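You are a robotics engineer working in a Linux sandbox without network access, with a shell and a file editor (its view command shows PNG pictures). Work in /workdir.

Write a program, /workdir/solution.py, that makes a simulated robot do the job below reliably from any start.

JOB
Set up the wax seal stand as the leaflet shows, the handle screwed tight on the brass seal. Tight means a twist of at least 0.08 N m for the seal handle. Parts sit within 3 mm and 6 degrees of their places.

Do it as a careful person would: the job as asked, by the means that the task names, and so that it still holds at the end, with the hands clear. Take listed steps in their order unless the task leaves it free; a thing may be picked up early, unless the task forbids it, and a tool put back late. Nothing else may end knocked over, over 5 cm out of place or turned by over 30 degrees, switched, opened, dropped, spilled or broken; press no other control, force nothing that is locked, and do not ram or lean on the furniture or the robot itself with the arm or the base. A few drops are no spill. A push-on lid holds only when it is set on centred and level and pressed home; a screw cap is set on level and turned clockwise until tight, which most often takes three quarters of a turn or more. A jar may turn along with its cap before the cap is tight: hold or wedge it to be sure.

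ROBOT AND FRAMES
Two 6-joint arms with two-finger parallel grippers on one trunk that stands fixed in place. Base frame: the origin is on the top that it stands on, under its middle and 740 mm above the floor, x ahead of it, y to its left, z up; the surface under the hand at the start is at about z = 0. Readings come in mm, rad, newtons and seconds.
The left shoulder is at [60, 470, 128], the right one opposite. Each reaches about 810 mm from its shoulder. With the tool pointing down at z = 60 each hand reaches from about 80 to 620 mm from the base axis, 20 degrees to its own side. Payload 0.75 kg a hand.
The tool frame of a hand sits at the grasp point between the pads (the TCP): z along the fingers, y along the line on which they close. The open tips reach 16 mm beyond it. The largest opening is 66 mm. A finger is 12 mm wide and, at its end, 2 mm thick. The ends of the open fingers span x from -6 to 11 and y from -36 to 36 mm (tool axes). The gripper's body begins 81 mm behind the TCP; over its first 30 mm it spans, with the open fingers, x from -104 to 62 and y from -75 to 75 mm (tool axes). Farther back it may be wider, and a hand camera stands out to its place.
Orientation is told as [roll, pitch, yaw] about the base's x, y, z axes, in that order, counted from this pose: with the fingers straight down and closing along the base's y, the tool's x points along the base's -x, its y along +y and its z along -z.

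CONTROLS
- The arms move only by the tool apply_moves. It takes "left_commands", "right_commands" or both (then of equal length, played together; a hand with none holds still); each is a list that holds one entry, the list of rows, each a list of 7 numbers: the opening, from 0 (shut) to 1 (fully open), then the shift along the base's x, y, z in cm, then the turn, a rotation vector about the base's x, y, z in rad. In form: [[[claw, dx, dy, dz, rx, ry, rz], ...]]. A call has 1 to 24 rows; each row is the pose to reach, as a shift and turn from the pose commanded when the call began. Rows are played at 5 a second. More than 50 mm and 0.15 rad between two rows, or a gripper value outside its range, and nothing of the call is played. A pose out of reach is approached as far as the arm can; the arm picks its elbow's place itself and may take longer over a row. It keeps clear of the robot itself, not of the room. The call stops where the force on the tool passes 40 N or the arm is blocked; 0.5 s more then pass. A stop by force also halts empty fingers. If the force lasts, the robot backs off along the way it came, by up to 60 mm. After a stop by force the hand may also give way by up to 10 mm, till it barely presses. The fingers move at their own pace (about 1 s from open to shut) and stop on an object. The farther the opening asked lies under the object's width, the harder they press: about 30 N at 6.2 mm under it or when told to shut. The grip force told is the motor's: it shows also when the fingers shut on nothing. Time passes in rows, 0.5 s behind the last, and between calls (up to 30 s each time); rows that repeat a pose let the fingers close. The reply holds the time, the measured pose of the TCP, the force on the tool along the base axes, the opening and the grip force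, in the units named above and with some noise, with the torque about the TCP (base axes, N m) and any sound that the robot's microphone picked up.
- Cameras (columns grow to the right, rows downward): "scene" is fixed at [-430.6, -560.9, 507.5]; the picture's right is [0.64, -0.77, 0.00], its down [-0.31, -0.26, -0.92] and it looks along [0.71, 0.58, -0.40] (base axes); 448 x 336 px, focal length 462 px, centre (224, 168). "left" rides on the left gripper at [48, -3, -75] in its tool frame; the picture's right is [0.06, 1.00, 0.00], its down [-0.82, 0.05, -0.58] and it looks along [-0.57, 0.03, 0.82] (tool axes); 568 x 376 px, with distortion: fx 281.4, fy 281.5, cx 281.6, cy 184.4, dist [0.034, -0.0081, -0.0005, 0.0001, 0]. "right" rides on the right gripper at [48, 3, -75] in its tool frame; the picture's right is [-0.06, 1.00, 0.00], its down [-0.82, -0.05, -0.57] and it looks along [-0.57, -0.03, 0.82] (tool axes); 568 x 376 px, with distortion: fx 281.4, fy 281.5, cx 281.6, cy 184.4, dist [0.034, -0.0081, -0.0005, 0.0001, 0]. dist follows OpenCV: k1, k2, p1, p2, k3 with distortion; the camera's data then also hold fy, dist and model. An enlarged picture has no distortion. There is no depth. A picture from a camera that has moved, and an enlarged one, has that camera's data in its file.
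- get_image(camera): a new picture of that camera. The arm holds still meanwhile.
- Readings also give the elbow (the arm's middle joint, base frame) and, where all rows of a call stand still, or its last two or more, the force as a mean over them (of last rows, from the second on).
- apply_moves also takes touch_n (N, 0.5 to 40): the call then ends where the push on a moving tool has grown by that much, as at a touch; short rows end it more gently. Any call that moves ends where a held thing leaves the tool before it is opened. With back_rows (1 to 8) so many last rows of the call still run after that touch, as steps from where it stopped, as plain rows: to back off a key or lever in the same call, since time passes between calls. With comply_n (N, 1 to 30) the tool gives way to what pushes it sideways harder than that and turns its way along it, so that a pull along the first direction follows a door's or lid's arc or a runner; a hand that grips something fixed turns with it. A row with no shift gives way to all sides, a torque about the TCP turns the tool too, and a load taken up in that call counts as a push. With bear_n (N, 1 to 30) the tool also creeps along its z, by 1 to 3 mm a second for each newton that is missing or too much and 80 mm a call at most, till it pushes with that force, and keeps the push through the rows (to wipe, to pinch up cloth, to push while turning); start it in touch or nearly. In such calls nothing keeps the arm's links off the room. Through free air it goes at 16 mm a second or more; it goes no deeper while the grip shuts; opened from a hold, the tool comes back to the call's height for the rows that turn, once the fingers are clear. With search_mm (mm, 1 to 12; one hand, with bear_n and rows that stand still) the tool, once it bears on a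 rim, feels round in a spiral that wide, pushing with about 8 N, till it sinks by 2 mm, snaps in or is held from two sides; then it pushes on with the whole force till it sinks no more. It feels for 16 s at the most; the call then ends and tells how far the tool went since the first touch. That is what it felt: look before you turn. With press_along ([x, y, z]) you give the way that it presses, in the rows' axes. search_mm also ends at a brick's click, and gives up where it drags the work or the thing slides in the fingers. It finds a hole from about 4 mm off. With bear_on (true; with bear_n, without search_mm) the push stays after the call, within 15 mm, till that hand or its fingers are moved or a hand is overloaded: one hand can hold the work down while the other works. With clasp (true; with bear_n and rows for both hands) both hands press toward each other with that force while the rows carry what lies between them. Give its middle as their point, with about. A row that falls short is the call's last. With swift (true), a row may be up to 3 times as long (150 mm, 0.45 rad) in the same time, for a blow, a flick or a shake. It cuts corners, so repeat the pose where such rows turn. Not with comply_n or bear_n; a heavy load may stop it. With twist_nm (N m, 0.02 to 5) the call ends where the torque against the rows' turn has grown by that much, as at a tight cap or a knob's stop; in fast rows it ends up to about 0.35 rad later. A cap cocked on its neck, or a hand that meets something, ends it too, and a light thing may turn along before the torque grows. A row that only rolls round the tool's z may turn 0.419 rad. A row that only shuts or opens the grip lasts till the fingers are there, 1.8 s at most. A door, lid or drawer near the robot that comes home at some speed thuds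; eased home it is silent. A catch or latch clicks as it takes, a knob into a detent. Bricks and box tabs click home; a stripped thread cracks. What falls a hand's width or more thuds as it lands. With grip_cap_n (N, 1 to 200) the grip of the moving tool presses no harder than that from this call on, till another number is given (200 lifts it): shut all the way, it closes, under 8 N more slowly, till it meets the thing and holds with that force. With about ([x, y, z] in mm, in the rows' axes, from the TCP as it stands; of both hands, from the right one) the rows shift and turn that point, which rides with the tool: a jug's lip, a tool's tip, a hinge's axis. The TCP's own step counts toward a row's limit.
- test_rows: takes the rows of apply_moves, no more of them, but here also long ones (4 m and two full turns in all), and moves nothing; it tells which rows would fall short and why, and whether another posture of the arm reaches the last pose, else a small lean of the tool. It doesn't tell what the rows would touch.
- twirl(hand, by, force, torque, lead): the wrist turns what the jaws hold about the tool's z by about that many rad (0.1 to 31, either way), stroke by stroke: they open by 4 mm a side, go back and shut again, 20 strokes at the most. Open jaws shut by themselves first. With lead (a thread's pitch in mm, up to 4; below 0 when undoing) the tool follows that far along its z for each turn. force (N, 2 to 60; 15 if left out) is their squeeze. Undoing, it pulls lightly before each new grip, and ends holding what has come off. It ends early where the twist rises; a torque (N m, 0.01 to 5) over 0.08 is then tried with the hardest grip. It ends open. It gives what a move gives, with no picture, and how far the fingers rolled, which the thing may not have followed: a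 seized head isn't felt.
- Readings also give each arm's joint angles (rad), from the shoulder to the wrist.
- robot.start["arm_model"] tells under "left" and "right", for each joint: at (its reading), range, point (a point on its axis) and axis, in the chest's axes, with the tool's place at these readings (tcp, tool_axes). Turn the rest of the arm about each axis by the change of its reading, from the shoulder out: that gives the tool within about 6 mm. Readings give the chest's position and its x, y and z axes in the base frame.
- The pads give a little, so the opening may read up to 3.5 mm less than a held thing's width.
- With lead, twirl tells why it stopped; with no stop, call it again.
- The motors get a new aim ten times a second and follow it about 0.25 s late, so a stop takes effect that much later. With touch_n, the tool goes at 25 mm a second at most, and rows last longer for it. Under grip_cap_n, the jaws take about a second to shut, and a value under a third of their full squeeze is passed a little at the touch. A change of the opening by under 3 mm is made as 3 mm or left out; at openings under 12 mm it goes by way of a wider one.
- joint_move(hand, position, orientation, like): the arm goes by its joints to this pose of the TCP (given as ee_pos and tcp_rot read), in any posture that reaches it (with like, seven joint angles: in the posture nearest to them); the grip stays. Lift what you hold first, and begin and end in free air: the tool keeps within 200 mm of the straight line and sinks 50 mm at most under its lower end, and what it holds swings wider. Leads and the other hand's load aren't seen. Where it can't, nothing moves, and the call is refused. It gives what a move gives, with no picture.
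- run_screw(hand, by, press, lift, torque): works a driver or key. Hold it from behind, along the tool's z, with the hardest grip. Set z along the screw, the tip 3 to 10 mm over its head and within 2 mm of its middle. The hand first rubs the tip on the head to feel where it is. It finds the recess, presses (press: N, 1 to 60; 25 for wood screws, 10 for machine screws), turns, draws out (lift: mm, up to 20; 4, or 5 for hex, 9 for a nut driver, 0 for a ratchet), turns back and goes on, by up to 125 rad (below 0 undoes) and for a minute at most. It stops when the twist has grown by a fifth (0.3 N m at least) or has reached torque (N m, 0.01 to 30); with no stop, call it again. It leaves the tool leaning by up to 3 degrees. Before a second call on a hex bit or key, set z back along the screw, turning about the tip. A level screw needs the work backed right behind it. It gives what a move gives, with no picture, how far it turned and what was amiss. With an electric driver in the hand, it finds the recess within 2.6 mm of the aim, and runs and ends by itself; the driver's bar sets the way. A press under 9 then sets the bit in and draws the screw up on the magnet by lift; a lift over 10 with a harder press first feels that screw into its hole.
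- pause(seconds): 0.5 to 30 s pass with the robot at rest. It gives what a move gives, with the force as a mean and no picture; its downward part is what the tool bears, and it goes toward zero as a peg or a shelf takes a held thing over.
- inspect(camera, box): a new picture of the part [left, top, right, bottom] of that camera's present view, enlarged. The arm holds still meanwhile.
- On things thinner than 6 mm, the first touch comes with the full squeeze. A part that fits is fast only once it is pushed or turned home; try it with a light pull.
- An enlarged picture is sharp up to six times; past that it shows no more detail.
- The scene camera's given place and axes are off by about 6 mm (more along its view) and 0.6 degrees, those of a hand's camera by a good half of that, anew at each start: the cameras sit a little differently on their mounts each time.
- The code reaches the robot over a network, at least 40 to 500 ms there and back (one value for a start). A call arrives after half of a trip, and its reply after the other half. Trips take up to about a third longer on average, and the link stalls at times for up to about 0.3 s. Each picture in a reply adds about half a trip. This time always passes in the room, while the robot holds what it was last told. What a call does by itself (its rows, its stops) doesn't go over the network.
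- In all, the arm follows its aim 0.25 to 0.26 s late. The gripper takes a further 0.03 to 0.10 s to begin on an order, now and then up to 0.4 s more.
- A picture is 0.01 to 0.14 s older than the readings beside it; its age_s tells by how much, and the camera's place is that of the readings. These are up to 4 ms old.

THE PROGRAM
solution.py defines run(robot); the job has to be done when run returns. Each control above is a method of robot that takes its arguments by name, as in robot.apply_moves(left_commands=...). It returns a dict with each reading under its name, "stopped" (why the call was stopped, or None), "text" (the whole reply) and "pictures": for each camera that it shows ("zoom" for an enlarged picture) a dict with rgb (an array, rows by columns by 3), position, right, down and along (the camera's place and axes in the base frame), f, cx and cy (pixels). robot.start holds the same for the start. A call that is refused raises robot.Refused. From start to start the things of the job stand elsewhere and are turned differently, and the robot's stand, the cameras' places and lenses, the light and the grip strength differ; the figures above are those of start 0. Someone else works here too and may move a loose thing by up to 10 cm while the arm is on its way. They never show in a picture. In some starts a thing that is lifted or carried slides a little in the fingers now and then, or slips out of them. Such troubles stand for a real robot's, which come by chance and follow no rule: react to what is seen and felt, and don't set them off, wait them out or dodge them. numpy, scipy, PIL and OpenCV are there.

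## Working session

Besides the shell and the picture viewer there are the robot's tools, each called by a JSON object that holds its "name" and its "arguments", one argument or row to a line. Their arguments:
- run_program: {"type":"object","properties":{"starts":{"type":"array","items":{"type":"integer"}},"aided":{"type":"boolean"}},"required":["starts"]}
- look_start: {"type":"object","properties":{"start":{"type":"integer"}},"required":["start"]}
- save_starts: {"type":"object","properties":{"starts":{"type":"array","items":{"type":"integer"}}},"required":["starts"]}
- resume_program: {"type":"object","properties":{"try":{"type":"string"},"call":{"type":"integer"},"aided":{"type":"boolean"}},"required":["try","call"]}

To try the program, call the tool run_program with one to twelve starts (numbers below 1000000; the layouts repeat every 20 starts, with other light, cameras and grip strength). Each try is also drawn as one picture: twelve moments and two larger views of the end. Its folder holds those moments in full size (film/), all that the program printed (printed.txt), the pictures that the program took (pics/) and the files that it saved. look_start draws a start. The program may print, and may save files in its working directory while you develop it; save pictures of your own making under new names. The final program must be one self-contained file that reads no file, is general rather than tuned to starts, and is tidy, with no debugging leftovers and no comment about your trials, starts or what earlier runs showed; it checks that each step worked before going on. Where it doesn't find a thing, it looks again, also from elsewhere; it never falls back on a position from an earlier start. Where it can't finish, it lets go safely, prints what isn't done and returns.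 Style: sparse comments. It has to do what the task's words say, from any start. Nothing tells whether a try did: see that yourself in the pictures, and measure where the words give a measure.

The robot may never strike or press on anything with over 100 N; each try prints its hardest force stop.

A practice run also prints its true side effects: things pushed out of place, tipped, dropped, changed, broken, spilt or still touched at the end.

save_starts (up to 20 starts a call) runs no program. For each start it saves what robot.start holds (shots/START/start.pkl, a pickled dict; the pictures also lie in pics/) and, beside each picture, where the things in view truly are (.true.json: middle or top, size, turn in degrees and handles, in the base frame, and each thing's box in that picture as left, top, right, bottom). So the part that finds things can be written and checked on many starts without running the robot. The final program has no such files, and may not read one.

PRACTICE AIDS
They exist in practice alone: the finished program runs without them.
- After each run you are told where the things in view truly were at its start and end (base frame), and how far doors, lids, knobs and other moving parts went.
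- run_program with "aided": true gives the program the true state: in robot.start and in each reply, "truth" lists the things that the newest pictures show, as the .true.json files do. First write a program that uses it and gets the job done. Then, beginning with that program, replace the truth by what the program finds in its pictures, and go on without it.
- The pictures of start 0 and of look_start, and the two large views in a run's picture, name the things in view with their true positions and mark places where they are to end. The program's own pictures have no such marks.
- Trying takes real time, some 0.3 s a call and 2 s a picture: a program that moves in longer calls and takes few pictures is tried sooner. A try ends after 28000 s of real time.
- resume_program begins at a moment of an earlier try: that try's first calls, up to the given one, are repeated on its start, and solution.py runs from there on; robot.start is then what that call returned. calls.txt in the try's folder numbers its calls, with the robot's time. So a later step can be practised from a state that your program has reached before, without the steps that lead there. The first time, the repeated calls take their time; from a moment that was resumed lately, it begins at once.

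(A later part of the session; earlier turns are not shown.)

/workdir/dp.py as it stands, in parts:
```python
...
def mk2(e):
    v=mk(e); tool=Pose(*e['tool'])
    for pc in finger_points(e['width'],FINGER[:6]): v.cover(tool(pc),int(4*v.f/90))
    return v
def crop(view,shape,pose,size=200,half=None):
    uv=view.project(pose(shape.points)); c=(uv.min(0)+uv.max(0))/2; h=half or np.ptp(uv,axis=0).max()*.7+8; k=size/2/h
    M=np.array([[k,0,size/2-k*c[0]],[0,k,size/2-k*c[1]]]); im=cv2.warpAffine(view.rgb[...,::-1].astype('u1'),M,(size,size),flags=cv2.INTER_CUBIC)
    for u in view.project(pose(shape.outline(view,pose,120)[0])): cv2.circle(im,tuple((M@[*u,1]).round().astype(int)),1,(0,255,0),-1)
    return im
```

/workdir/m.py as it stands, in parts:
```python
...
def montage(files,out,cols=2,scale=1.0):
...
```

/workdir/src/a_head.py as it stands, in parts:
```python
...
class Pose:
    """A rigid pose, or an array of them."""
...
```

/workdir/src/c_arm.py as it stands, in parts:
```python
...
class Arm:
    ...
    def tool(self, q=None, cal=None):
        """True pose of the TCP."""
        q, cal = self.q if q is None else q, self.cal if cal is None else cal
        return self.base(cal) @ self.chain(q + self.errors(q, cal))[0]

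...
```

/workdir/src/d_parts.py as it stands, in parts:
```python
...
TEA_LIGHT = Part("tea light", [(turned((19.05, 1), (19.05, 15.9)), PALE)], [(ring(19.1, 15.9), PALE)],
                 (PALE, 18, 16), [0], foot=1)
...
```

```bash
cd /workdir && cat src/f_job.py src/z_log.py
```

```text
class Fitting:
    """How a part is held and where it goes.

    It is gripped at `spot`, `width` wide, with the fingertips `depth` beyond that spot. It meets
    its seat `entry` above its goal, and any of the `turns` about the vertical will do there.
    """

    def __init__(self, spot, width, depth, grips, goal, entry, turns):
        self.spot, self.width, self.goal, self.entry = np.array(spot, float), width, goal, entry
        self.axes = np.array([axes for axes, _ in grips])
        self.costs = np.array([cost for _, cost in grips])
        self.grasps = Pose(self.spot - self.axes @ [PAD_X, 0, FINGER[0, 0] - depth], self.axes)
        self.goals = Pose.stack([goal.moved(turn=Z * turn * DEG) for turn in turns])


def from_above(yaws, leans, cost=lambda yaw: 0):
    return [(facing(yaw * DEG, lean * DEG), (lean / 12) ** 2 + cost(yaw)) for yaw in yaws for lean in leans]


PAD_X = 3.0
SEAL_HOME = SQUARE_POCKET + Z * POCKET_Z
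FITTINGS = {
    TEA_LIGHT: Fitting([0, 0, 11.5], 38, 4.5, from_above(range(0, 360, 20), (-24, -12, 0, 12, 24)),
                       Pose(Z * POCKET_Z), 7, range(0, 360, 40)),
    STOVE: Fitting([0, 0, 47], 58, 9, from_above(range(0, 360, 15), (-24, -12, 0, 12, 24), lambda yaw: yaw % 90 > 0),
                   Pose(Z * POCKET_Z), 7, range(0, 360, 90)),
    SPOON: Fitting([58, 0, 0], 12.5, 5, from_above([180], range(-30, 31, 6)),
                   Pose([0, 0, 82.3], rot(Z * 90 * DEG)), 11, [0]),
    SEAL: Fitting([0, 0, 12], 24, 4.5, from_above(range(0, 360, 90), range(-24, 25, 8)),
                  Pose(SEAL_HOME), 7, range(0, 360, 90)),
    HANDLE: Fitting([0, 0, 54], 26, 8, [(rot(Z * roll * DEG) @ facing(0, -lean * DEG), ((lean - 50) / 8) ** 2)
                                        for roll in range(0, 360, 5) for lean in (50, 55, 60, 66)],
                    Pose(SEAL_HOME + Z * 17), 8, range(0, 360, 15)),
}
SURVEY = [(80, 220, 20), (-100, 230, 170), (-80, 70, 120), (90, 50, 40)]
FARTHER = [(-170, 170, 150), (-20, 330, 90), (120, 330, 20), (-150, 340, 200), (0, 150, 90), (130, 130, 60)]


def backed(pose, distance):
    """The pose drawn back along its own z."""
    return pose @ Pose(-Z * distance)


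class Job:
    def __init__(self, robot):
        self.robot = robot
        self.arms = [Arm(robot, "left"), Arm(robot, "right")]
        self.places, self.seated = {}, []
        self.stand = Pose()
        self.held = self.hold = None

    # Moving about

    def other(self, arm):
        return self.arms[arm is self.arms[0]]

    def room(self, arm, without=None):
        blocks = GROUND + [STAND, LEAFLET] + FORK + PEG_AND_REST + [block.at(arm.base()) for block in ROBOT]
        return blocks + [block.at(pose) for part, pose in self.places.items() if part is not without for block in BULK[part]]

    def airspace(self, arm):
        """What to pass over, wherever the loose parts may have been put meanwhile."""
        blocks = self.room(arm, self.held) + [LOW_PARTS]
        if STOVE not in self.seated and self.held is not STOVE:
            middle = self.places[STOVE].p * [1, 1, 0] if STOVE in self.places else np.zeros(3)
            blocks.append(drum(middle, 130 if STOVE in self.places else 600, 62))
        return blocks

    def way_out(self, arm, q, level, pull, load):
        """Joint waypoints that lift the hand's lowest point to the level, then pull it toward free air."""
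        tool, balls = arm.tool(q), hand_balls(arm.width)
        lowest = min((tool(balls[:, :3])[:, 2] - balls[:, 3]).min(), np.inf if load is None else tool(load)[:, 2].min())
        lift = Z * max(level - lowest, 0)
        aside = pull * (np.array([-10, arm.sign * 130, 0]) - tool.p) * [1, 1, 0]
        shifts = np.r_[np.outer([0.25, 0.5, 0.75, 1], lift), lift + np.outer([0.25, 0.5, 0.75, 1], aside)]
        qs, ok = arm.solve(Pose(tool.p + shifts, np.broadcast_to(tool.R, (8, 3, 3))), q)
        return qs if ok.all() else None

    def travel(self, arm, goal):
        """Lifts the hand, swings it over and lowers it to the goal's joint angles."""
        load = self.held and self.hold(self.held.points[::3])
        blocks, best = self.airspace(arm), (-np.inf, None, None)
        for level, pull in ((0, 0), (47, 0), (60, 0), (74, 0), (100, 0), (74, 0.4), (130, 0), (105, 0.4), (105, 0.9), (150, 0.6)):
            out, back = (self.way_out(arm, q, level, pull, load) for q in (arm.q, goal))
            if out is None or back is None:
                continue
            qs = np.r_[out[3:], np.linspace(out[-1], back[-1], 30), back[:2:-1]]
            least = clearance(arm, qs, blocks, arm.width, self.other(arm), load).min()
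            if least > best[0] + 2:
                best = least, out, back
            if least > 9:
                break
        least, out, back = best
        if least < 1:
            raise Trouble("there is no free way for the %s arm" % arm.side)
        for leg in (out, back[-1:], np.r_[back[::-1], [goal]]):
            if np.abs(leg[-1] - arm.q).max() > 0.02 or leg[-1] is goal:
                steps = [q for q, before in zip(leg, np.r_[[arm.q], leg]) if np.abs(q - before).max() > 1e-3]
                self.check(arm.follow(steps, 20 if self.held else 30))

    def check(self, stopped):
        if stopped:
            raise Trouble("a move was stopped: %s" % stopped)

    def park(self, arm):
        q = arm.solve(arm.base() @ Pose([300, arm.sign * 430, 220], facing(-0.3 * arm.sign)))[0]
        if np.abs(q - arm.q).max() > 0.1:
            self.travel(arm, q)

    def aim(self, arm, point, distance, yaw, slant):
        """Points the hand's camera at the point, as nearly from the given side and slant as it can."""
        self.park(self.other(arm))
        options = np.array([(a, lean, far) for a in range(0, 360, 15) for lean in range(-30, 31, 15) for far in (1, 1.25)])
        axes = rot(Z * options[:, :1] * DEG) @ rot(Y * options[:, 1:2] * DEG) @ DOWN
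        cams = Pose(0 * options, axes) @ arm.camera_mount()
        sight = cams.R @ unit(np.array([0, -0.28, 1]))
        q, ok = arm.solve(Pose(point - sight * distance * options[:, 2:] - cams.p, axes))
        ok &= clearance(arm, q, self.airspace(arm), FULL_OPENING, self.other(arm)) > 14
        cost = np.abs(angle(sight, -Z) / DEG - slant) / 10 + np.abs((options[:, 0] - yaw + 180) % 360 - 180) / 40
        best = np.argmin(cost + 3 * options[:, 2] + 99 * ~ok)
        if not ok[best]:
            return None
        self.travel(arm, q[best])
        return arm.fix(arm.look())

    # Finding things

    def find_mat(self, arm):
        for x, y, z, yaw, lean in ((250, 170, 210, 60, 20), (230, 190, 170, 75, 25), (280, 200, 240, 90, 25),
                                   (220, 170, 190, 30, 25), (260, 170, 150, 90, 5)):
            pose = arm.base() @ Pose([x, arm.sign * y, z], facing(-arm.sign * yaw * DEG, lean * DEG))
            self.check(arm.follow([arm.solve(pose)[0]]))
            view = arm.look()
            read, fix = view.cam, fix_on_mat(view, True, True)
            view.cam = fix[0] if fix else read
            offset = stand_offset(view) if fix else None
            if offset is not None:
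                arm.cal[18:20] = arm.cal_mean[18:20] = (view.cam.p - offset - read.p)[:2]
                arm.fixes.append((view.q, view.cam.moved(-offset), fix[1]))
                arm.calibrate()
                return view
        raise Trouble("the mat was not found")

    def survey(self):
        first = [self.find_mat(arm) for arm in self.arms]
        views = []
        for arm, view in zip(self.arms, first):
            own = [view] + [self.aim(arm, [x, arm.sign * y, 10], 290, -arm.sign * yaw, 15) for x, y, yaw in SURVEY]
            own = [view for view in own if view]
            if not arm.find_fingers(own):
                raise Trouble("the fingertips were not found in the %s camera" % arm.side)
            for view in own:
                arm.place_view(view)
            views += own
        for part in PARTS:
            pose, share = part.find(views)
            if share > 0.45:
                self.places[part] = pose
        for part in PARTS:
            if part not in self.places:
                self.search(part)

    def search(self, part, near=None):
        """Looks all over the table for a part, beginning where it was last."""
        self.places.pop(part, None)
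        spots = [(x, side * y, -side * yaw) for side in (1, -1) for x, y, yaw in FARTHER + SURVEY]
        if near is not None:
            spots = [(*near[:2], -np.sign(near[1]) * 90)] + sorted(spots, key=lambda spot: norm(spot[:2] - near[:2]))
        for x, y, yaw in spots:
            view = self.aim(self.arms[int(y < 0)], [x, y, 10], 270, yaw, 22)
            pose, share = part.find([view]) if view else (None, 0)
            if share > 0.5:
                self.places[part] = pose
                return
        raise Trouble("the %s was not found" % part.name)

    def notice(self, view):
        """Takes note of loose parts that the view shows in new places. Returns those."""
        moved = []
        for part, pose in list(self.places.items()):
            if part in self.seated or part is self.held:
                continue
            if part.shown(view, pose) > 0.5:
                now, share = part.follow([view], pose)
                if share > 0.4 and norm(now.p - pose.p) < 4:
                    continue
            now, share = part.find([view])
            if share > 0.55 and part.shown(view, now) > 0.6 and norm(now.p - pose.p) > 4:
                self.places[part] = now
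                moved.append(part)
        return moved

    # Taking parts

    def options(self, arm, part, grasps, put=None):
        """Joint angles, gaps to the surroundings and effort for grasps of the part in these poses."""
        fitting = FITTINGS[part]
        blocks = self.room(arm, part)
        width = min(fitting.width + 10, FULL_OPENING)
        q, ok = arm.solve(grasps)
        least = np.full(len(q), -1.0)
        for pose in (backed(grasps, 45), grasps.moved(Z * 35)):
            ok[ok] &= arm.solve(pose[ok], q[ok])[1] if ok.any() else False
        if ok.any():
            low = [block for block in blocks if block not in GROUND + ([STAND] if put or part.name in () else [])]
            least[ok] = np.minimum(clearance(arm, q[ok], low, width), clearance(arm, q[ok], blocks, width) + 3)
        limit = np.minimum(q - arm.limits[:, 0], arm.limits[:, 1] - q).min(-1)
        effort = 0.15 / np.maximum(limit, 0.05) + 8 / np.maximum(least, 0.5) + 0.4 / np.maximum(q[:, 2] - 0.45, 0.05)
        return q, np.where(least > 1, effort + q[:, 3] ** 2, np.inf)

    def plan(self, part, arms, goals=None):
        """The easiest arm, grasp and goal for moving the part, or None."""
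        fitting = FITTINGS[part]
        goals = self.stand @ fitting.goals if goals is None else goals
        best = (np.inf, None)
        for arm in arms:
            grasps = self.places[part] @ fitting.grasps
            q, cost = self.options(arm, part, grasps)
            cost = cost + fitting.costs + 150 * grasps.R[:, 2, 1] ** 2 * (part is HANDLE)
            for k in np.argsort(cost)[:14]:
                if cost[k] < best[0]:
                    q_put, more = self.options(arm, part, goals @ fitting.grasps[k], True)
                    total = cost[k] + more + 0.3 * np.abs(q_put - q[k]).sum(-1)
                    if total.min() < best[0]:
                        best = total.min(), (arm, fitting.grasps[k], goals[total.argmin()])
        return best[1]

    def reach_for(self, part):
        """Brings a hand over the part, measuring it from two sides. Returns the plan for it."""
        for _ in range(5):
            plan = self.plan(part, self.arms)
            if plan is None:
                raise Trouble("no grasp was found for the %s" % part.name)
            arm, grasp, _ = plan
            self.check(arm.grip(FULL_OPENING) if arm.opening < FULL_OPENING else None)
            sight = (self.places[part] @ grasp).R @ -X
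            middle = self.places[part](part.middle[None])[0]
            aside = self.aim(arm, middle, 190, np.arctan2(sight[1], sight[0]) / DEG + 70, 30)
            if aside and self.notice(aside):
                continue
            self.travel(arm, arm.solve(backed(self.places[part] @ grasp, 45))[0])
            near = arm.fix(arm.look())
            if self.notice(near):
                continue
            if part.follow([near], self.places[part])[1] < 0.35:
                self.search(part, self.places[part].p)
                continue
            views = [near, arm.zoom(near, self.places[part](part.points))] + [aside] * bool(aside)
            self.places[part] = part.follow(views, self.places[part])[0]
            return plan
        raise Trouble("the %s could not be measured" % part.name)

    def take(self, arm, part, grasp):
        fitting = FITTINGS[part]
        pose = self.places[part] @ grasp
        self.check(arm.grip(fitting.width + 11))
        for distance in (22, 9, 3, 0):
            self.check(arm.straight(backed(pose, distance), 10))
        arm.settle(pose, [1.2, 1.2, 0.8])
        self.hold = arm.tool().inv() @ self.places[part]
        self.hold.p[1] -= self.hold(fitting.spot[None])[0, 1]
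        arm.grip(0)
        if not -5 < arm.width - fitting.width < 2.5:
            raise Trouble("the %s was not gripped" % part.name)
        self.held = part
        self.check(arm.straight(arm.tool().moved(Z * 14), 6))
        self.check_hold(arm)

    def check_hold(self, arm):
        """Measures how the part lies in the fingers, and the stand if that is near."""
        part = self.held
        view = arm.fix(arm.look())
        views = [view, arm.zoom(view, (view.tool @ self.hold)(part.points))]
        inside = [v.within(v.tool) for v in views]
        fits = [part.follow(inside, self.hold, [1.5, 0.5, 1.5, 0.03, 0.1, 0.05], (3, 2, 1.4, 1, 0.7, 0.5), False)]
        if fits[0][1] < 0.55:
            fits.append(part.follow(inside, self.hold, [8, 1, 8, 0.05, 0.3, 0.1], (9, 7, 5, 4, 3, 2, 1.4, 1, 0.7), False))
        hold, share = max(fits, key=lambda fit: fit[1])
        if share < 0.25:
            raise Trouble("the %s is not seen in the hand" % part.name)
        self.hold = hold
        if norm(view.tool.p - self.stand.p) < 160:
            for shape, pose in [(part, view.tool @ hold)] + [(seated, self.places[seated]) for seated in self.seated]:
                for points, _ in shape.pieces:
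                    view.cover(pose(points), 3)
            stand, share = STAND_TOP.fit([view], self.stand, [1, 1, 0.2, 0.001, 0.001, 0.01], (2, 1.4, 1, 0.7))
            self.stand = stand if share > 0.3 else self.stand

    def let_go(self, arm):
        part = self.held
        self.places[part] = arm.tool() @ self.hold
        self.held = None
        arm.grip(FITTINGS[part].width + 11)
        for distance in (12, 30):
            self.check(arm.straight(backed(arm.tool(), distance), 8))

    # Seating parts

    def seat(self, arm, goal):
        part, goal = self.held, self.stand.inv() @ goal
        entry = FITTINGS[part].entry

        def over(height):
            return self.stand @ goal.moved(Z * height) @ self.hold.inv()

        def height():
            return (arm.tool() @ self.hold).p[2] - goal.p[2]

        self.travel(arm, arm.solve(over(entry + 22))[0])
        self.check_hold(arm)
        for attempt in range(6):
            for above in (12, 6, 3) if attempt == 0 else (3,):
                self.check(arm.straight(over(entry + above), 8))
            self.check_hold(arm)
            arm.straight(over(entry + 1.5))
            arm.settle(over(entry + 1), [0.4, 0.4, 1])
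            self.check(arm.straight(over(entry - 4), 2))
            self.check_hold(arm)
            if height() < entry - 2:
                break
            self.check(arm.straight(over(entry + 6), 8))
        else:
            raise Trouble("the %s did not go in" % part.name)
        self.check(arm.straight(over(-0.5), 2))
        self.let_go(arm)

    def run(self):
        self.survey()
        for part in PARTS:
            arm, grasp, goal = self.reach_for(part)
            self.take(arm, part, grasp)
            self.seat(arm, goal)
            self.seated.append(part)


def run(robot):
    Job(robot).run()


import pickle, traceback, time as _time
_log = open('log.txt', 'w'); _views = []; _calls = [0]; _job = [None]; _depth = [0]
np.set_printoptions(suppress=True, linewidth=200, precision=2)
def L(*a):
    print('%4d' % _calls[0], ' ' * _depth[0], *a, file=_log, flush=True)
def P(p):
    return None if p is None else '%s %s' % (p.p.round(2), np.degrees(rotvec(p.R)).round(1))
def wrap(cls, name, before=None, after=None):
    f = getattr(cls, name)
    def g(*a, **k):
        if before: L(name, before(*a, **k))
        _depth[0] += 1
        try: r = f(*a, **k)
        except Trouble as e:
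            L(name, 'TROUBLE', e); raise
        finally: _depth[0] -= 1
        if after:
            t = after(r, *a, **k)
            if t is not None: L(name, '->', t)
        return r
    setattr(cls, name, g)
def _keep(v, a, box=None):
    _views.append(v); v.side = a.side; v.call = _calls[0]; v.held = _job[0].held and _job[0].held.name; v.hold = _job[0].hold
wrap(Arm, 'look', None, _keep)
wrap(Arm, 'fix', None, lambda r, a, v: None if v.fixed else 'NOT FIXED')
wrap(Arm, 'straight', None, lambda r, a, pose, *x, **k: 'err %s F %s %s' % (pose.to(a.tool())[:3], a.force, r or ''))
wrap(Arm, 'grip', None, lambda r, a, o, **k: '%s %.1f' % (o, a.width))
wrap(Arm, 'find_fingers', None, lambda r, a, v: '%s %s base %s grey %s' % (r, a.cal[12:15], a.cal[18:21], a.grey))
wrap(Part, 'find', None, lambda r, p, v: '%s %s %.2f' % (p.name, P(r[0]), r[1]) if r[1] > .3 else None)
_fit = Part.follow
def _follow(p, views, guess, sd=LOOSE, *a, **k):
    r = _fit(p, views, guess, sd, *a, **k)
    if sd is not LOOSE or (len(views) > 1 and not a): L('follow', p.name, len(views), P(r[0]), 'moved', guess.to(r[0]) * [1, 1, 1, 57, 57, 57], '%.2f' % r[1])
    return r
Part.follow = _follow
def _part(j, a):
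    return '%s part %s stand %s' % (j.held.name, P(a.tool() @ j.hold), P(j.stand))
wrap(Job, 'check_hold', None, lambda r, j, a, *x, **k: _part(j, a))
wrap(Job, 'plan', None, lambda r, j, p, *a, **k: r and '%s %s grasp %s goal %s' % (p.name, r[0].side, P(j.places[p] @ r[1]), P(r[2])))
wrap(Job, 'notice', None, lambda r, j, v: [p.name for p in r] or None)
for _n in 'survey search reach_for take seat let_go screw relay recover verify set_down'.split():
    if hasattr(Job, _n): wrap(Job, _n, lambda j, *a, **k: ' '.join(getattr(x, 'name', getattr(x, 'side', '')) for x in a))
class _Spy:
    def __init__(s, r): s._r = r; s.start = r.start; s.Refused = r.Refused
    def __getattr__(s, n):
        def f(**k):
            _calls[0] += 1
            r = getattr(s._r, n)(**k)
            extra = {a: b for a, b in k.items() if 'commands' not in a and a not in ('camera', 'box')}
            if r.get('stopped') or extra or 'ound' in r.get('text', ''): L('CALL', n, extra, r.get('stopped'), '|', ' '.join(l for l in r['text'].splitlines() if not l.startswith(('left_', 'right_', 'chest', 'time_s')))[:500])
            return r
        return f
def run(robot):
    job = _job[0] = Job(_Spy(robot)); t0 = _time.process_time()
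    try: job.run()
    except Exception as e:
        traceback.print_exc(file=_log); print('EXC', repr(e))
    L('end cpu %.0f' % (_time.process_time() - t0), {p.name: P(q) for p, q in job.places.items()})
    pickle.dump([dict(new=True, rgb=v.rgb.astype('u1'), K=v.K, dist=v.dist, p=v.cam.p, R=v.cam.R, tool=(v.tool.p, v.tool.R), width=v.width, grey=v.grey, side=v.side, call=v.call, held=v.held, hold=v.hold and (v.hold.p, v.hold.R), fixed=v.fixed) for v in _views], open('views.pkl', 'wb'))
```

```bash
cd /workdir && cat runs/009_start0/log.txt | cut -c1-260; ls runs/009_start0; cat dv.py dp.py m.py; cat runs/009_start0/calls.txt | tail -12
```

```text
   0  survey 
  15   find_fingers -> True [-2.82 -2.89  3.11] base [-196.54   71.23    0.07] grey [1.03 1.   0.97]
  25   find_fingers -> True [ 2.5  -2.11  1.08] base [-189.91   74.96    0.18] grey [1.07 1.   0.93]
  25   find -> tea light [86.32 43.97  8.03] [ 0.  -0.   2.2] 0.77
  25   find -> stove [ 121.78 -119.9     7.79] [  0.   -0.  -17.8] 0.63
  25   find -> spoon [ 24.87 282.51  13.16] [ -2.8  -0.2 -21.9] 0.77
  25   find -> seal [ -91.86 -116.93    8.09] [ -0.    0.  -19.2] 0.70
  25   find -> handle [ -61.16 -119.82   16.45] [ 33.8  79.1 -35.2] 0.66
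  25  reach_for tea light
  25   plan -> tea light right grasp [83.32 43.85 31.03] [-180.    -3.4   -0. ] goal [ 0.  0. 23.] [0. 0. 0.]
  28    find -> handle [ -41.52 -122.87   21.64] [ 58.6  76.  -57.4] 0.32
  32    find -> seal [-103.36  101.32    6.29] [-11.8 -10.   72.3] 0.36
  33   follow tea light 3 [86.08 44.26  8.08] [-0.   0.1  1.5] moved [-0.24  0.29  0.05 -0.01  0.06 -0.72] 0.72
  33  take right tea light 
  34   grip -> 49 49.0
  35   straight -> err [-1.85 -0.33  0.97] F [-2.9 -7.3  0.9] 
  36   straight -> err [-0.82  0.83  1.41] F [2.3 5.6 5. ] 
  37   straight -> err [ 1.01 -0.25  1.13] F [2.6 4.3 4.8] 
  38   straight -> err [-0.19 -0.61 -0.02] F [1.1 1.3 4.3] 
  39   grip -> 0 36.3
  40   straight -> err [-0.53 -1.44 -4.08] F [-0.9 -1.9 -7.9] 
  42    follow tea light 2 [ 3.23 -0.07 21.88] [-179.7    0.2    4.1] moved [-0.01 -0.05 -1.09  0.17  2.49 -0.02] 0.64
  42   check_hold -> tea light part [85.97 42.07 18.82] [-0.3 -2.   1.6] stand [ 0.51 -0.14  0.  ] [ 0.  0. -0.]
  42  seat right 
  46    follow tea light 2 [ 3.41 -0.1  21.73] [179.9   0.   -4.2] moved [ 0.18 -0.03 -0.15 -0.26  0.06  0.17] 0.63
  46   check_hold -> tea light part [ 0.72  0.91 57.34] [ 0.3 -0.4 -0.2] stand [0.22 0.23 0.06] [ 0.  0. -0.]
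  47   straight -> err [-1.22 -0.25  1.09] F [0.4 4.1 5.9] 
  48   straight -> err [-0.31  0.08 -0.64] F [-0.6  2.7  5.4] 
  49   straight -> err [ 0.07 -0.49 -0.45] F [-0.2  1.2  4.4] 
  51    follow tea light 2 [ 3.54  0.09 21.85] [178.8   0.5  -4.9] moved [ 0.13  0.2   0.12 -1.08  0.49  0.33] 0.30
  51    follow tea light 2 [ 4.96 -0.34 15.05] [-179.5   -0.3   -1. ] moved [ 1.55 -0.24 -6.69  0.48 -3.29  0.17] 0.21
  51   check_hold -> tea light part [ 0.91 -1.12 32.16] [-1.  -0.1 -0.3] stand [0.38 0.23 0.05] [ 0.  0. -0.]
  52   straight -> err [0.43 0.99 1.44] F [ 4.  13.1 -2.9] 
  53   straight -> err [-0.39  0.2   0.65] F [ 4.5 14.8 -0.4] 
  54   straight -> err [ 0.08 -0.57 -0.35] F [1.4 4.4 8.3] 
  56    follow tea light 2 [ 2.67  0.03 22.45] [178.7   1.3  -1.9] moved [-0.87 -0.07  0.6  -0.18 -1.92  0.52] 0.31
  56    follow tea light 2 [ 2.07  0.01 23.04] [178.6   3.4   0.7] moved [-1.47 -0.08  1.19 -0.24 -3.56  1.9 ] 0.33
  56   check_hold -> tea light part [-1.13 -0.29 24.34] [ 0.1  4.  -1.8] stand [ 0.25  0.27 -0.01] [ 0.  0. -0.]
  57   straight -> err [-0.49  0.5   1.89] F [ 4.3 14.6 -0.7] 
  57   let_go right
  58    grip -> 49 48.3
  59    straight -> err [ 0.02 -1.39 -1.98] F [-0.1 -1.3 -8.6] 
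  60    straight -> err [ 0.64  1.38 -0.02] F [-0.2 -1.8 -8.8] 
  60  reach_for stove
  60   plan -> stove right grasp [ 118.92 -118.99   61.79] [-177.8   27.8   -0. ] goal [ 0.25  0.27 22.99] [ 0.  0. -0.]
  61   grip -> 66.0 65.9
  71   follow stove 3 [ 122.22 -119.73    7.94] [  0.    0.1 -18.1] moved [ 0.44  0.17  0.15  0.01  0.08 -0.26] 0.72
  71  take right stove 
  72   grip -> 69 65.9
  73   straight -> err [ 0.52 -1.81  0.21] F [2.2 2.6 5. ] 
  74   straight -> err [-0.66  0.66  0.12] F [2.  1.7 6. ] 
  75   straight -> err [-0.69  0.13  0.03] F [0.6 2.8 6.2] 
  76   straight -> err [-0.35 -0.78 -1.01] F [-0.1 -2.7  3.3] 
  77   straight -> err [ 0.54  0.72 -0.86] F [ 8.2  8.9 -1. ] 
  78   straight -> err [-1.16 -0.98  0.58] F [-2.1 -2.4 -8.8] 
  79   grip -> 0 57.3
  80   straight -> err [-0.34 -0.13 -1.55] F [ -1.8   0.  -10.1] 
  82    follow stove 2 [ 2.92  0.   54.56] [180.   -0.5   0.5] moved [-1.01  0.2  -0.   -0.27 -0.44 -0.15] 0.69
  82   check_hold -> stove part [ 121.56 -120.39   21.27] [ -0.2   0.9 -17.9] stand [ 0.25  0.27 -0.01] [ 0.  0. -0.]
  82  seat right 
  84   CALL apply_moves {} stopped in row 4 (right hand): the held thing left the tool; the commanded pose is now the measured one | right joints allow a turn about the tool's z of: [4.887, -1.047] stopped in row 4 (right hand): the held thing left the tool; t
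  84   seat TROUBLE a move was stopped: stopped in row 4 (right hand): the held thing left the tool; the commanded pose is now the measured one
Traceback (most recent call last):
  File "solution.py", line 1240, in run
    try: job.run()
         ~~~~~~~^^
  File "solution.py", line 1178, in run
    self.seat(arm, goal)
    ~~~~~~~~~^^^^^^^^^^^
  File "solution.py", line 1198, in g
    try: r = f(*a, **k)
             ~^^^^^^^^^
  File "solution.py", line 1155, in seat
    self.travel(arm, arm.solve(over(entry + 22))[0])
    ~~~~~~~~~~~^^^^^^^^^^^^^^^^^^^^^^^^^^^^^^^^^^^^^
  File "solution.py", line 945, in travel
    self.check(arm.follow(steps, 20 if self.held else 30))
    ~~~~~~~~~~^^^^^^^^^^^^^^^^^^^^^^^^^^^^^^^^^^^^^^^^^^^^
  File "solution.py", line 949, in check
    raise Trouble("a move was stopped: %s" % stopped)
<run_path>.Trouble: a move was stopped: stopped in row 4 (right hand): the held thing left the tool; the commanded pose is now the measured one
  84  end cpu 12 {'tea light': '[-0.56  0.86 24.4 ] [-0.1 -0.5  0.1]', 'stove': '[ 122.22 -119.73    7.94] [  0.    0.1 -18.1]', 'spoon': '[ 24.87 282.51  13.16] [ -2.8  -0.2 -21.9]', 'seal': '[ -91.86 -116.93    8.09] [ -0.    0.  -19.2]', 'handle': '[ -61.16
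calls.txt
film
film.png
log.txt
pics
printed.txt
solution.py
views.pkl
import pickle,m,sys
exec(open('src/a_head.py').read()+open('src/b_view.py').read()+open('src/c_arm.py').read())
np.set_printoptions(suppress=True,linewidth=200,precision=2)
def mk(e):
    o=.5 if e.get('new') else .5*e['K'][0,0]/281.5
    v=View(dict(rgb=e['rgb'],f=e['K'][0,0],fy=e['K'][1,1],cx=e['K'][0,2]+o,cy=e['K'][1,2]+o,dist=e['dist'],position=e['p'],right=e['R'][:,0],down=e['R'][:,1],along=e['R'][:,2])); return v
def plane(v,o,a,b,ra,rb,k,g=10,gam=1):
    j,i=np.mgrid[0:int((rb[1]-rb[0])*k),0:int((ra[1]-ra[0])*k)]
    P=np.array(o,float)+(ra[0]+i/k)[...,None]*a+(rb[1]-j/k)[...,None]*b
    uv=v.project(P).astype('f4'); im=cv2.remap((255*(v.rgb[...,::-1]/255)**gam).astype('u1'),uv[...,0],uv[...,1],cv2.INTER_CUBIC); ov=im.copy()
    for s in range(-400,400,g):
        cv2.line(ov,(int((s-ra[0])*k),0),(int((s-ra[0])*k),2000),(0,255,0)); cv2.line(ov,(0,int((rb[1]-s)*k)),(2000,int((rb[1]-s)*k)),(0,255,0))
    im=cv2.addWeighted(im,.7,ov,.3,0)
    for s in range(-400,400,2*g):
        cv2.putText(im,str(s),(int((s-ra[0])*k),12),0,.4,(255,0,255)); cv2.putText(im,str(s),(0,int((rb[1]-s)*k)),0,.4,(255,0,255))
    return im
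from dv import *
exec(open('src/d_parts.py').read()+open('src/e_room.py').read())
NAMES={'tea light':TEA_LIGHT,'wax stove':STOVE,'melting spoon':SPOON,'brass seal':SEAL,'seal handle':HANDLE}
def mk2(e):
    v=mk(e); tool=Pose(*e['tool'])
    for pc in finger_points(e['width'],FINGER[:6]): v.cover(tool(pc),int(4*v.f/90))
    return v
def crop(view,shape,pose,size=200,half=None):
    uv=view.project(pose(shape.points)); c=(uv.min(0)+uv.max(0))/2; h=half or np.ptp(uv,axis=0).max()*.7+8; k=size/2/h
    M=np.array([[k,0,size/2-k*c[0]],[0,k,size/2-k*c[1]]]); im=cv2.warpAffine(view.rgb[...,::-1].astype('u1'),M,(size,size),flags=cv2.INTER_CUBIC)
    for u in view.project(pose(shape.outline(view,pose,120)[0])): cv2.circle(im,tuple((M@[*u,1]).round().astype(int)),1,(0,255,0),-1)
    return im
import sys,cv2,numpy as np
def montage(files,out,cols=2,scale=1.0):
    ims=[cv2.imread(f) if isinstance(f,str) else f for f in files]
    ims=[cv2.resize(i,None,fx=scale,fy=scale,interpolation=cv2.INTER_CUBIC if scale>1 else cv2.INTER_AREA) for i in ims]
    h=max(i.shape[0] for i in ims);w=max(i.shape[1] for i in ims)
    rows=(len(ims)+cols-1)//cols
    M=np.zeros((rows*h,cols*w,3),np.uint8)
    for k,i in enumerate(ims):
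        M[k//cols*h:k//cols*h+i.shape[0],k%cols*w:k%cols*w+i.shape[1]]=i
    cv2.imwrite(out,M)
if __name__=='__main__':
    montage(sys.argv[4:],sys.argv[1],int(sys.argv[2]),float(sys.argv[3]))
73 136.8 s apply_moves
74 138.1 s apply_moves
75 139.3 s apply_moves
76 140.4 s apply_moves
77 141.6 s apply_moves
78 142.8 s apply_moves
79 144.7 s apply_moves
80 146.3 s apply_moves
81 146.5 s get_image
82 147.1 s inspect
83 149.2 s apply_moves
84 151.4 s apply_moves
```

View /workdir/start0/pics/000_scene.png

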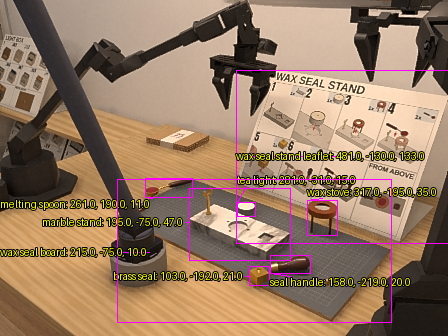

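```bash
cd /workdir && cat > t1.py <<'E'
from dp import *
V=pickle.load(open('runs/009_start0/views.pkl','rb'))
ims=[]
for e in V:
    if e['held']=='tea light' and e['K'][0,0]>300 or e['call'] in(63,64,65):
        v=mk2(e); tool=Pose(*e['tool']); 
        if e['held']: ims.append(crop(v,TEA_LIGHT,tool@Pose(*e['hold']),300))
print([(e['call'],e['held'],int(e['K'][0,0])) for e in V])
m.montage(ims,'v/a.png',4)
E
python3 t1.py
```

```text
[(2, None, 281), (4, None, 281), (7, None, 281), (10, None, 281), (12, None, 281), (15, None, 281), (19, None, 281), (21, None, 281), (23, None, 281), (25, None, 281), (28, None, 281), (32, None, 281), (33, None, 911), (41, 'tea light', 281), (42, 'tea light', 724), (45, 'tea light', 281), (46, 'tea light', 724), (50, 'tea light', 281), (51, 'tea light', 724), (55, 'tea light', 281), (56, 'tea light', 723), (65, None, 281), (70, None, 281), (71, None, 607), (81, 'stove', 281), (82, 'stove', 479)]
```

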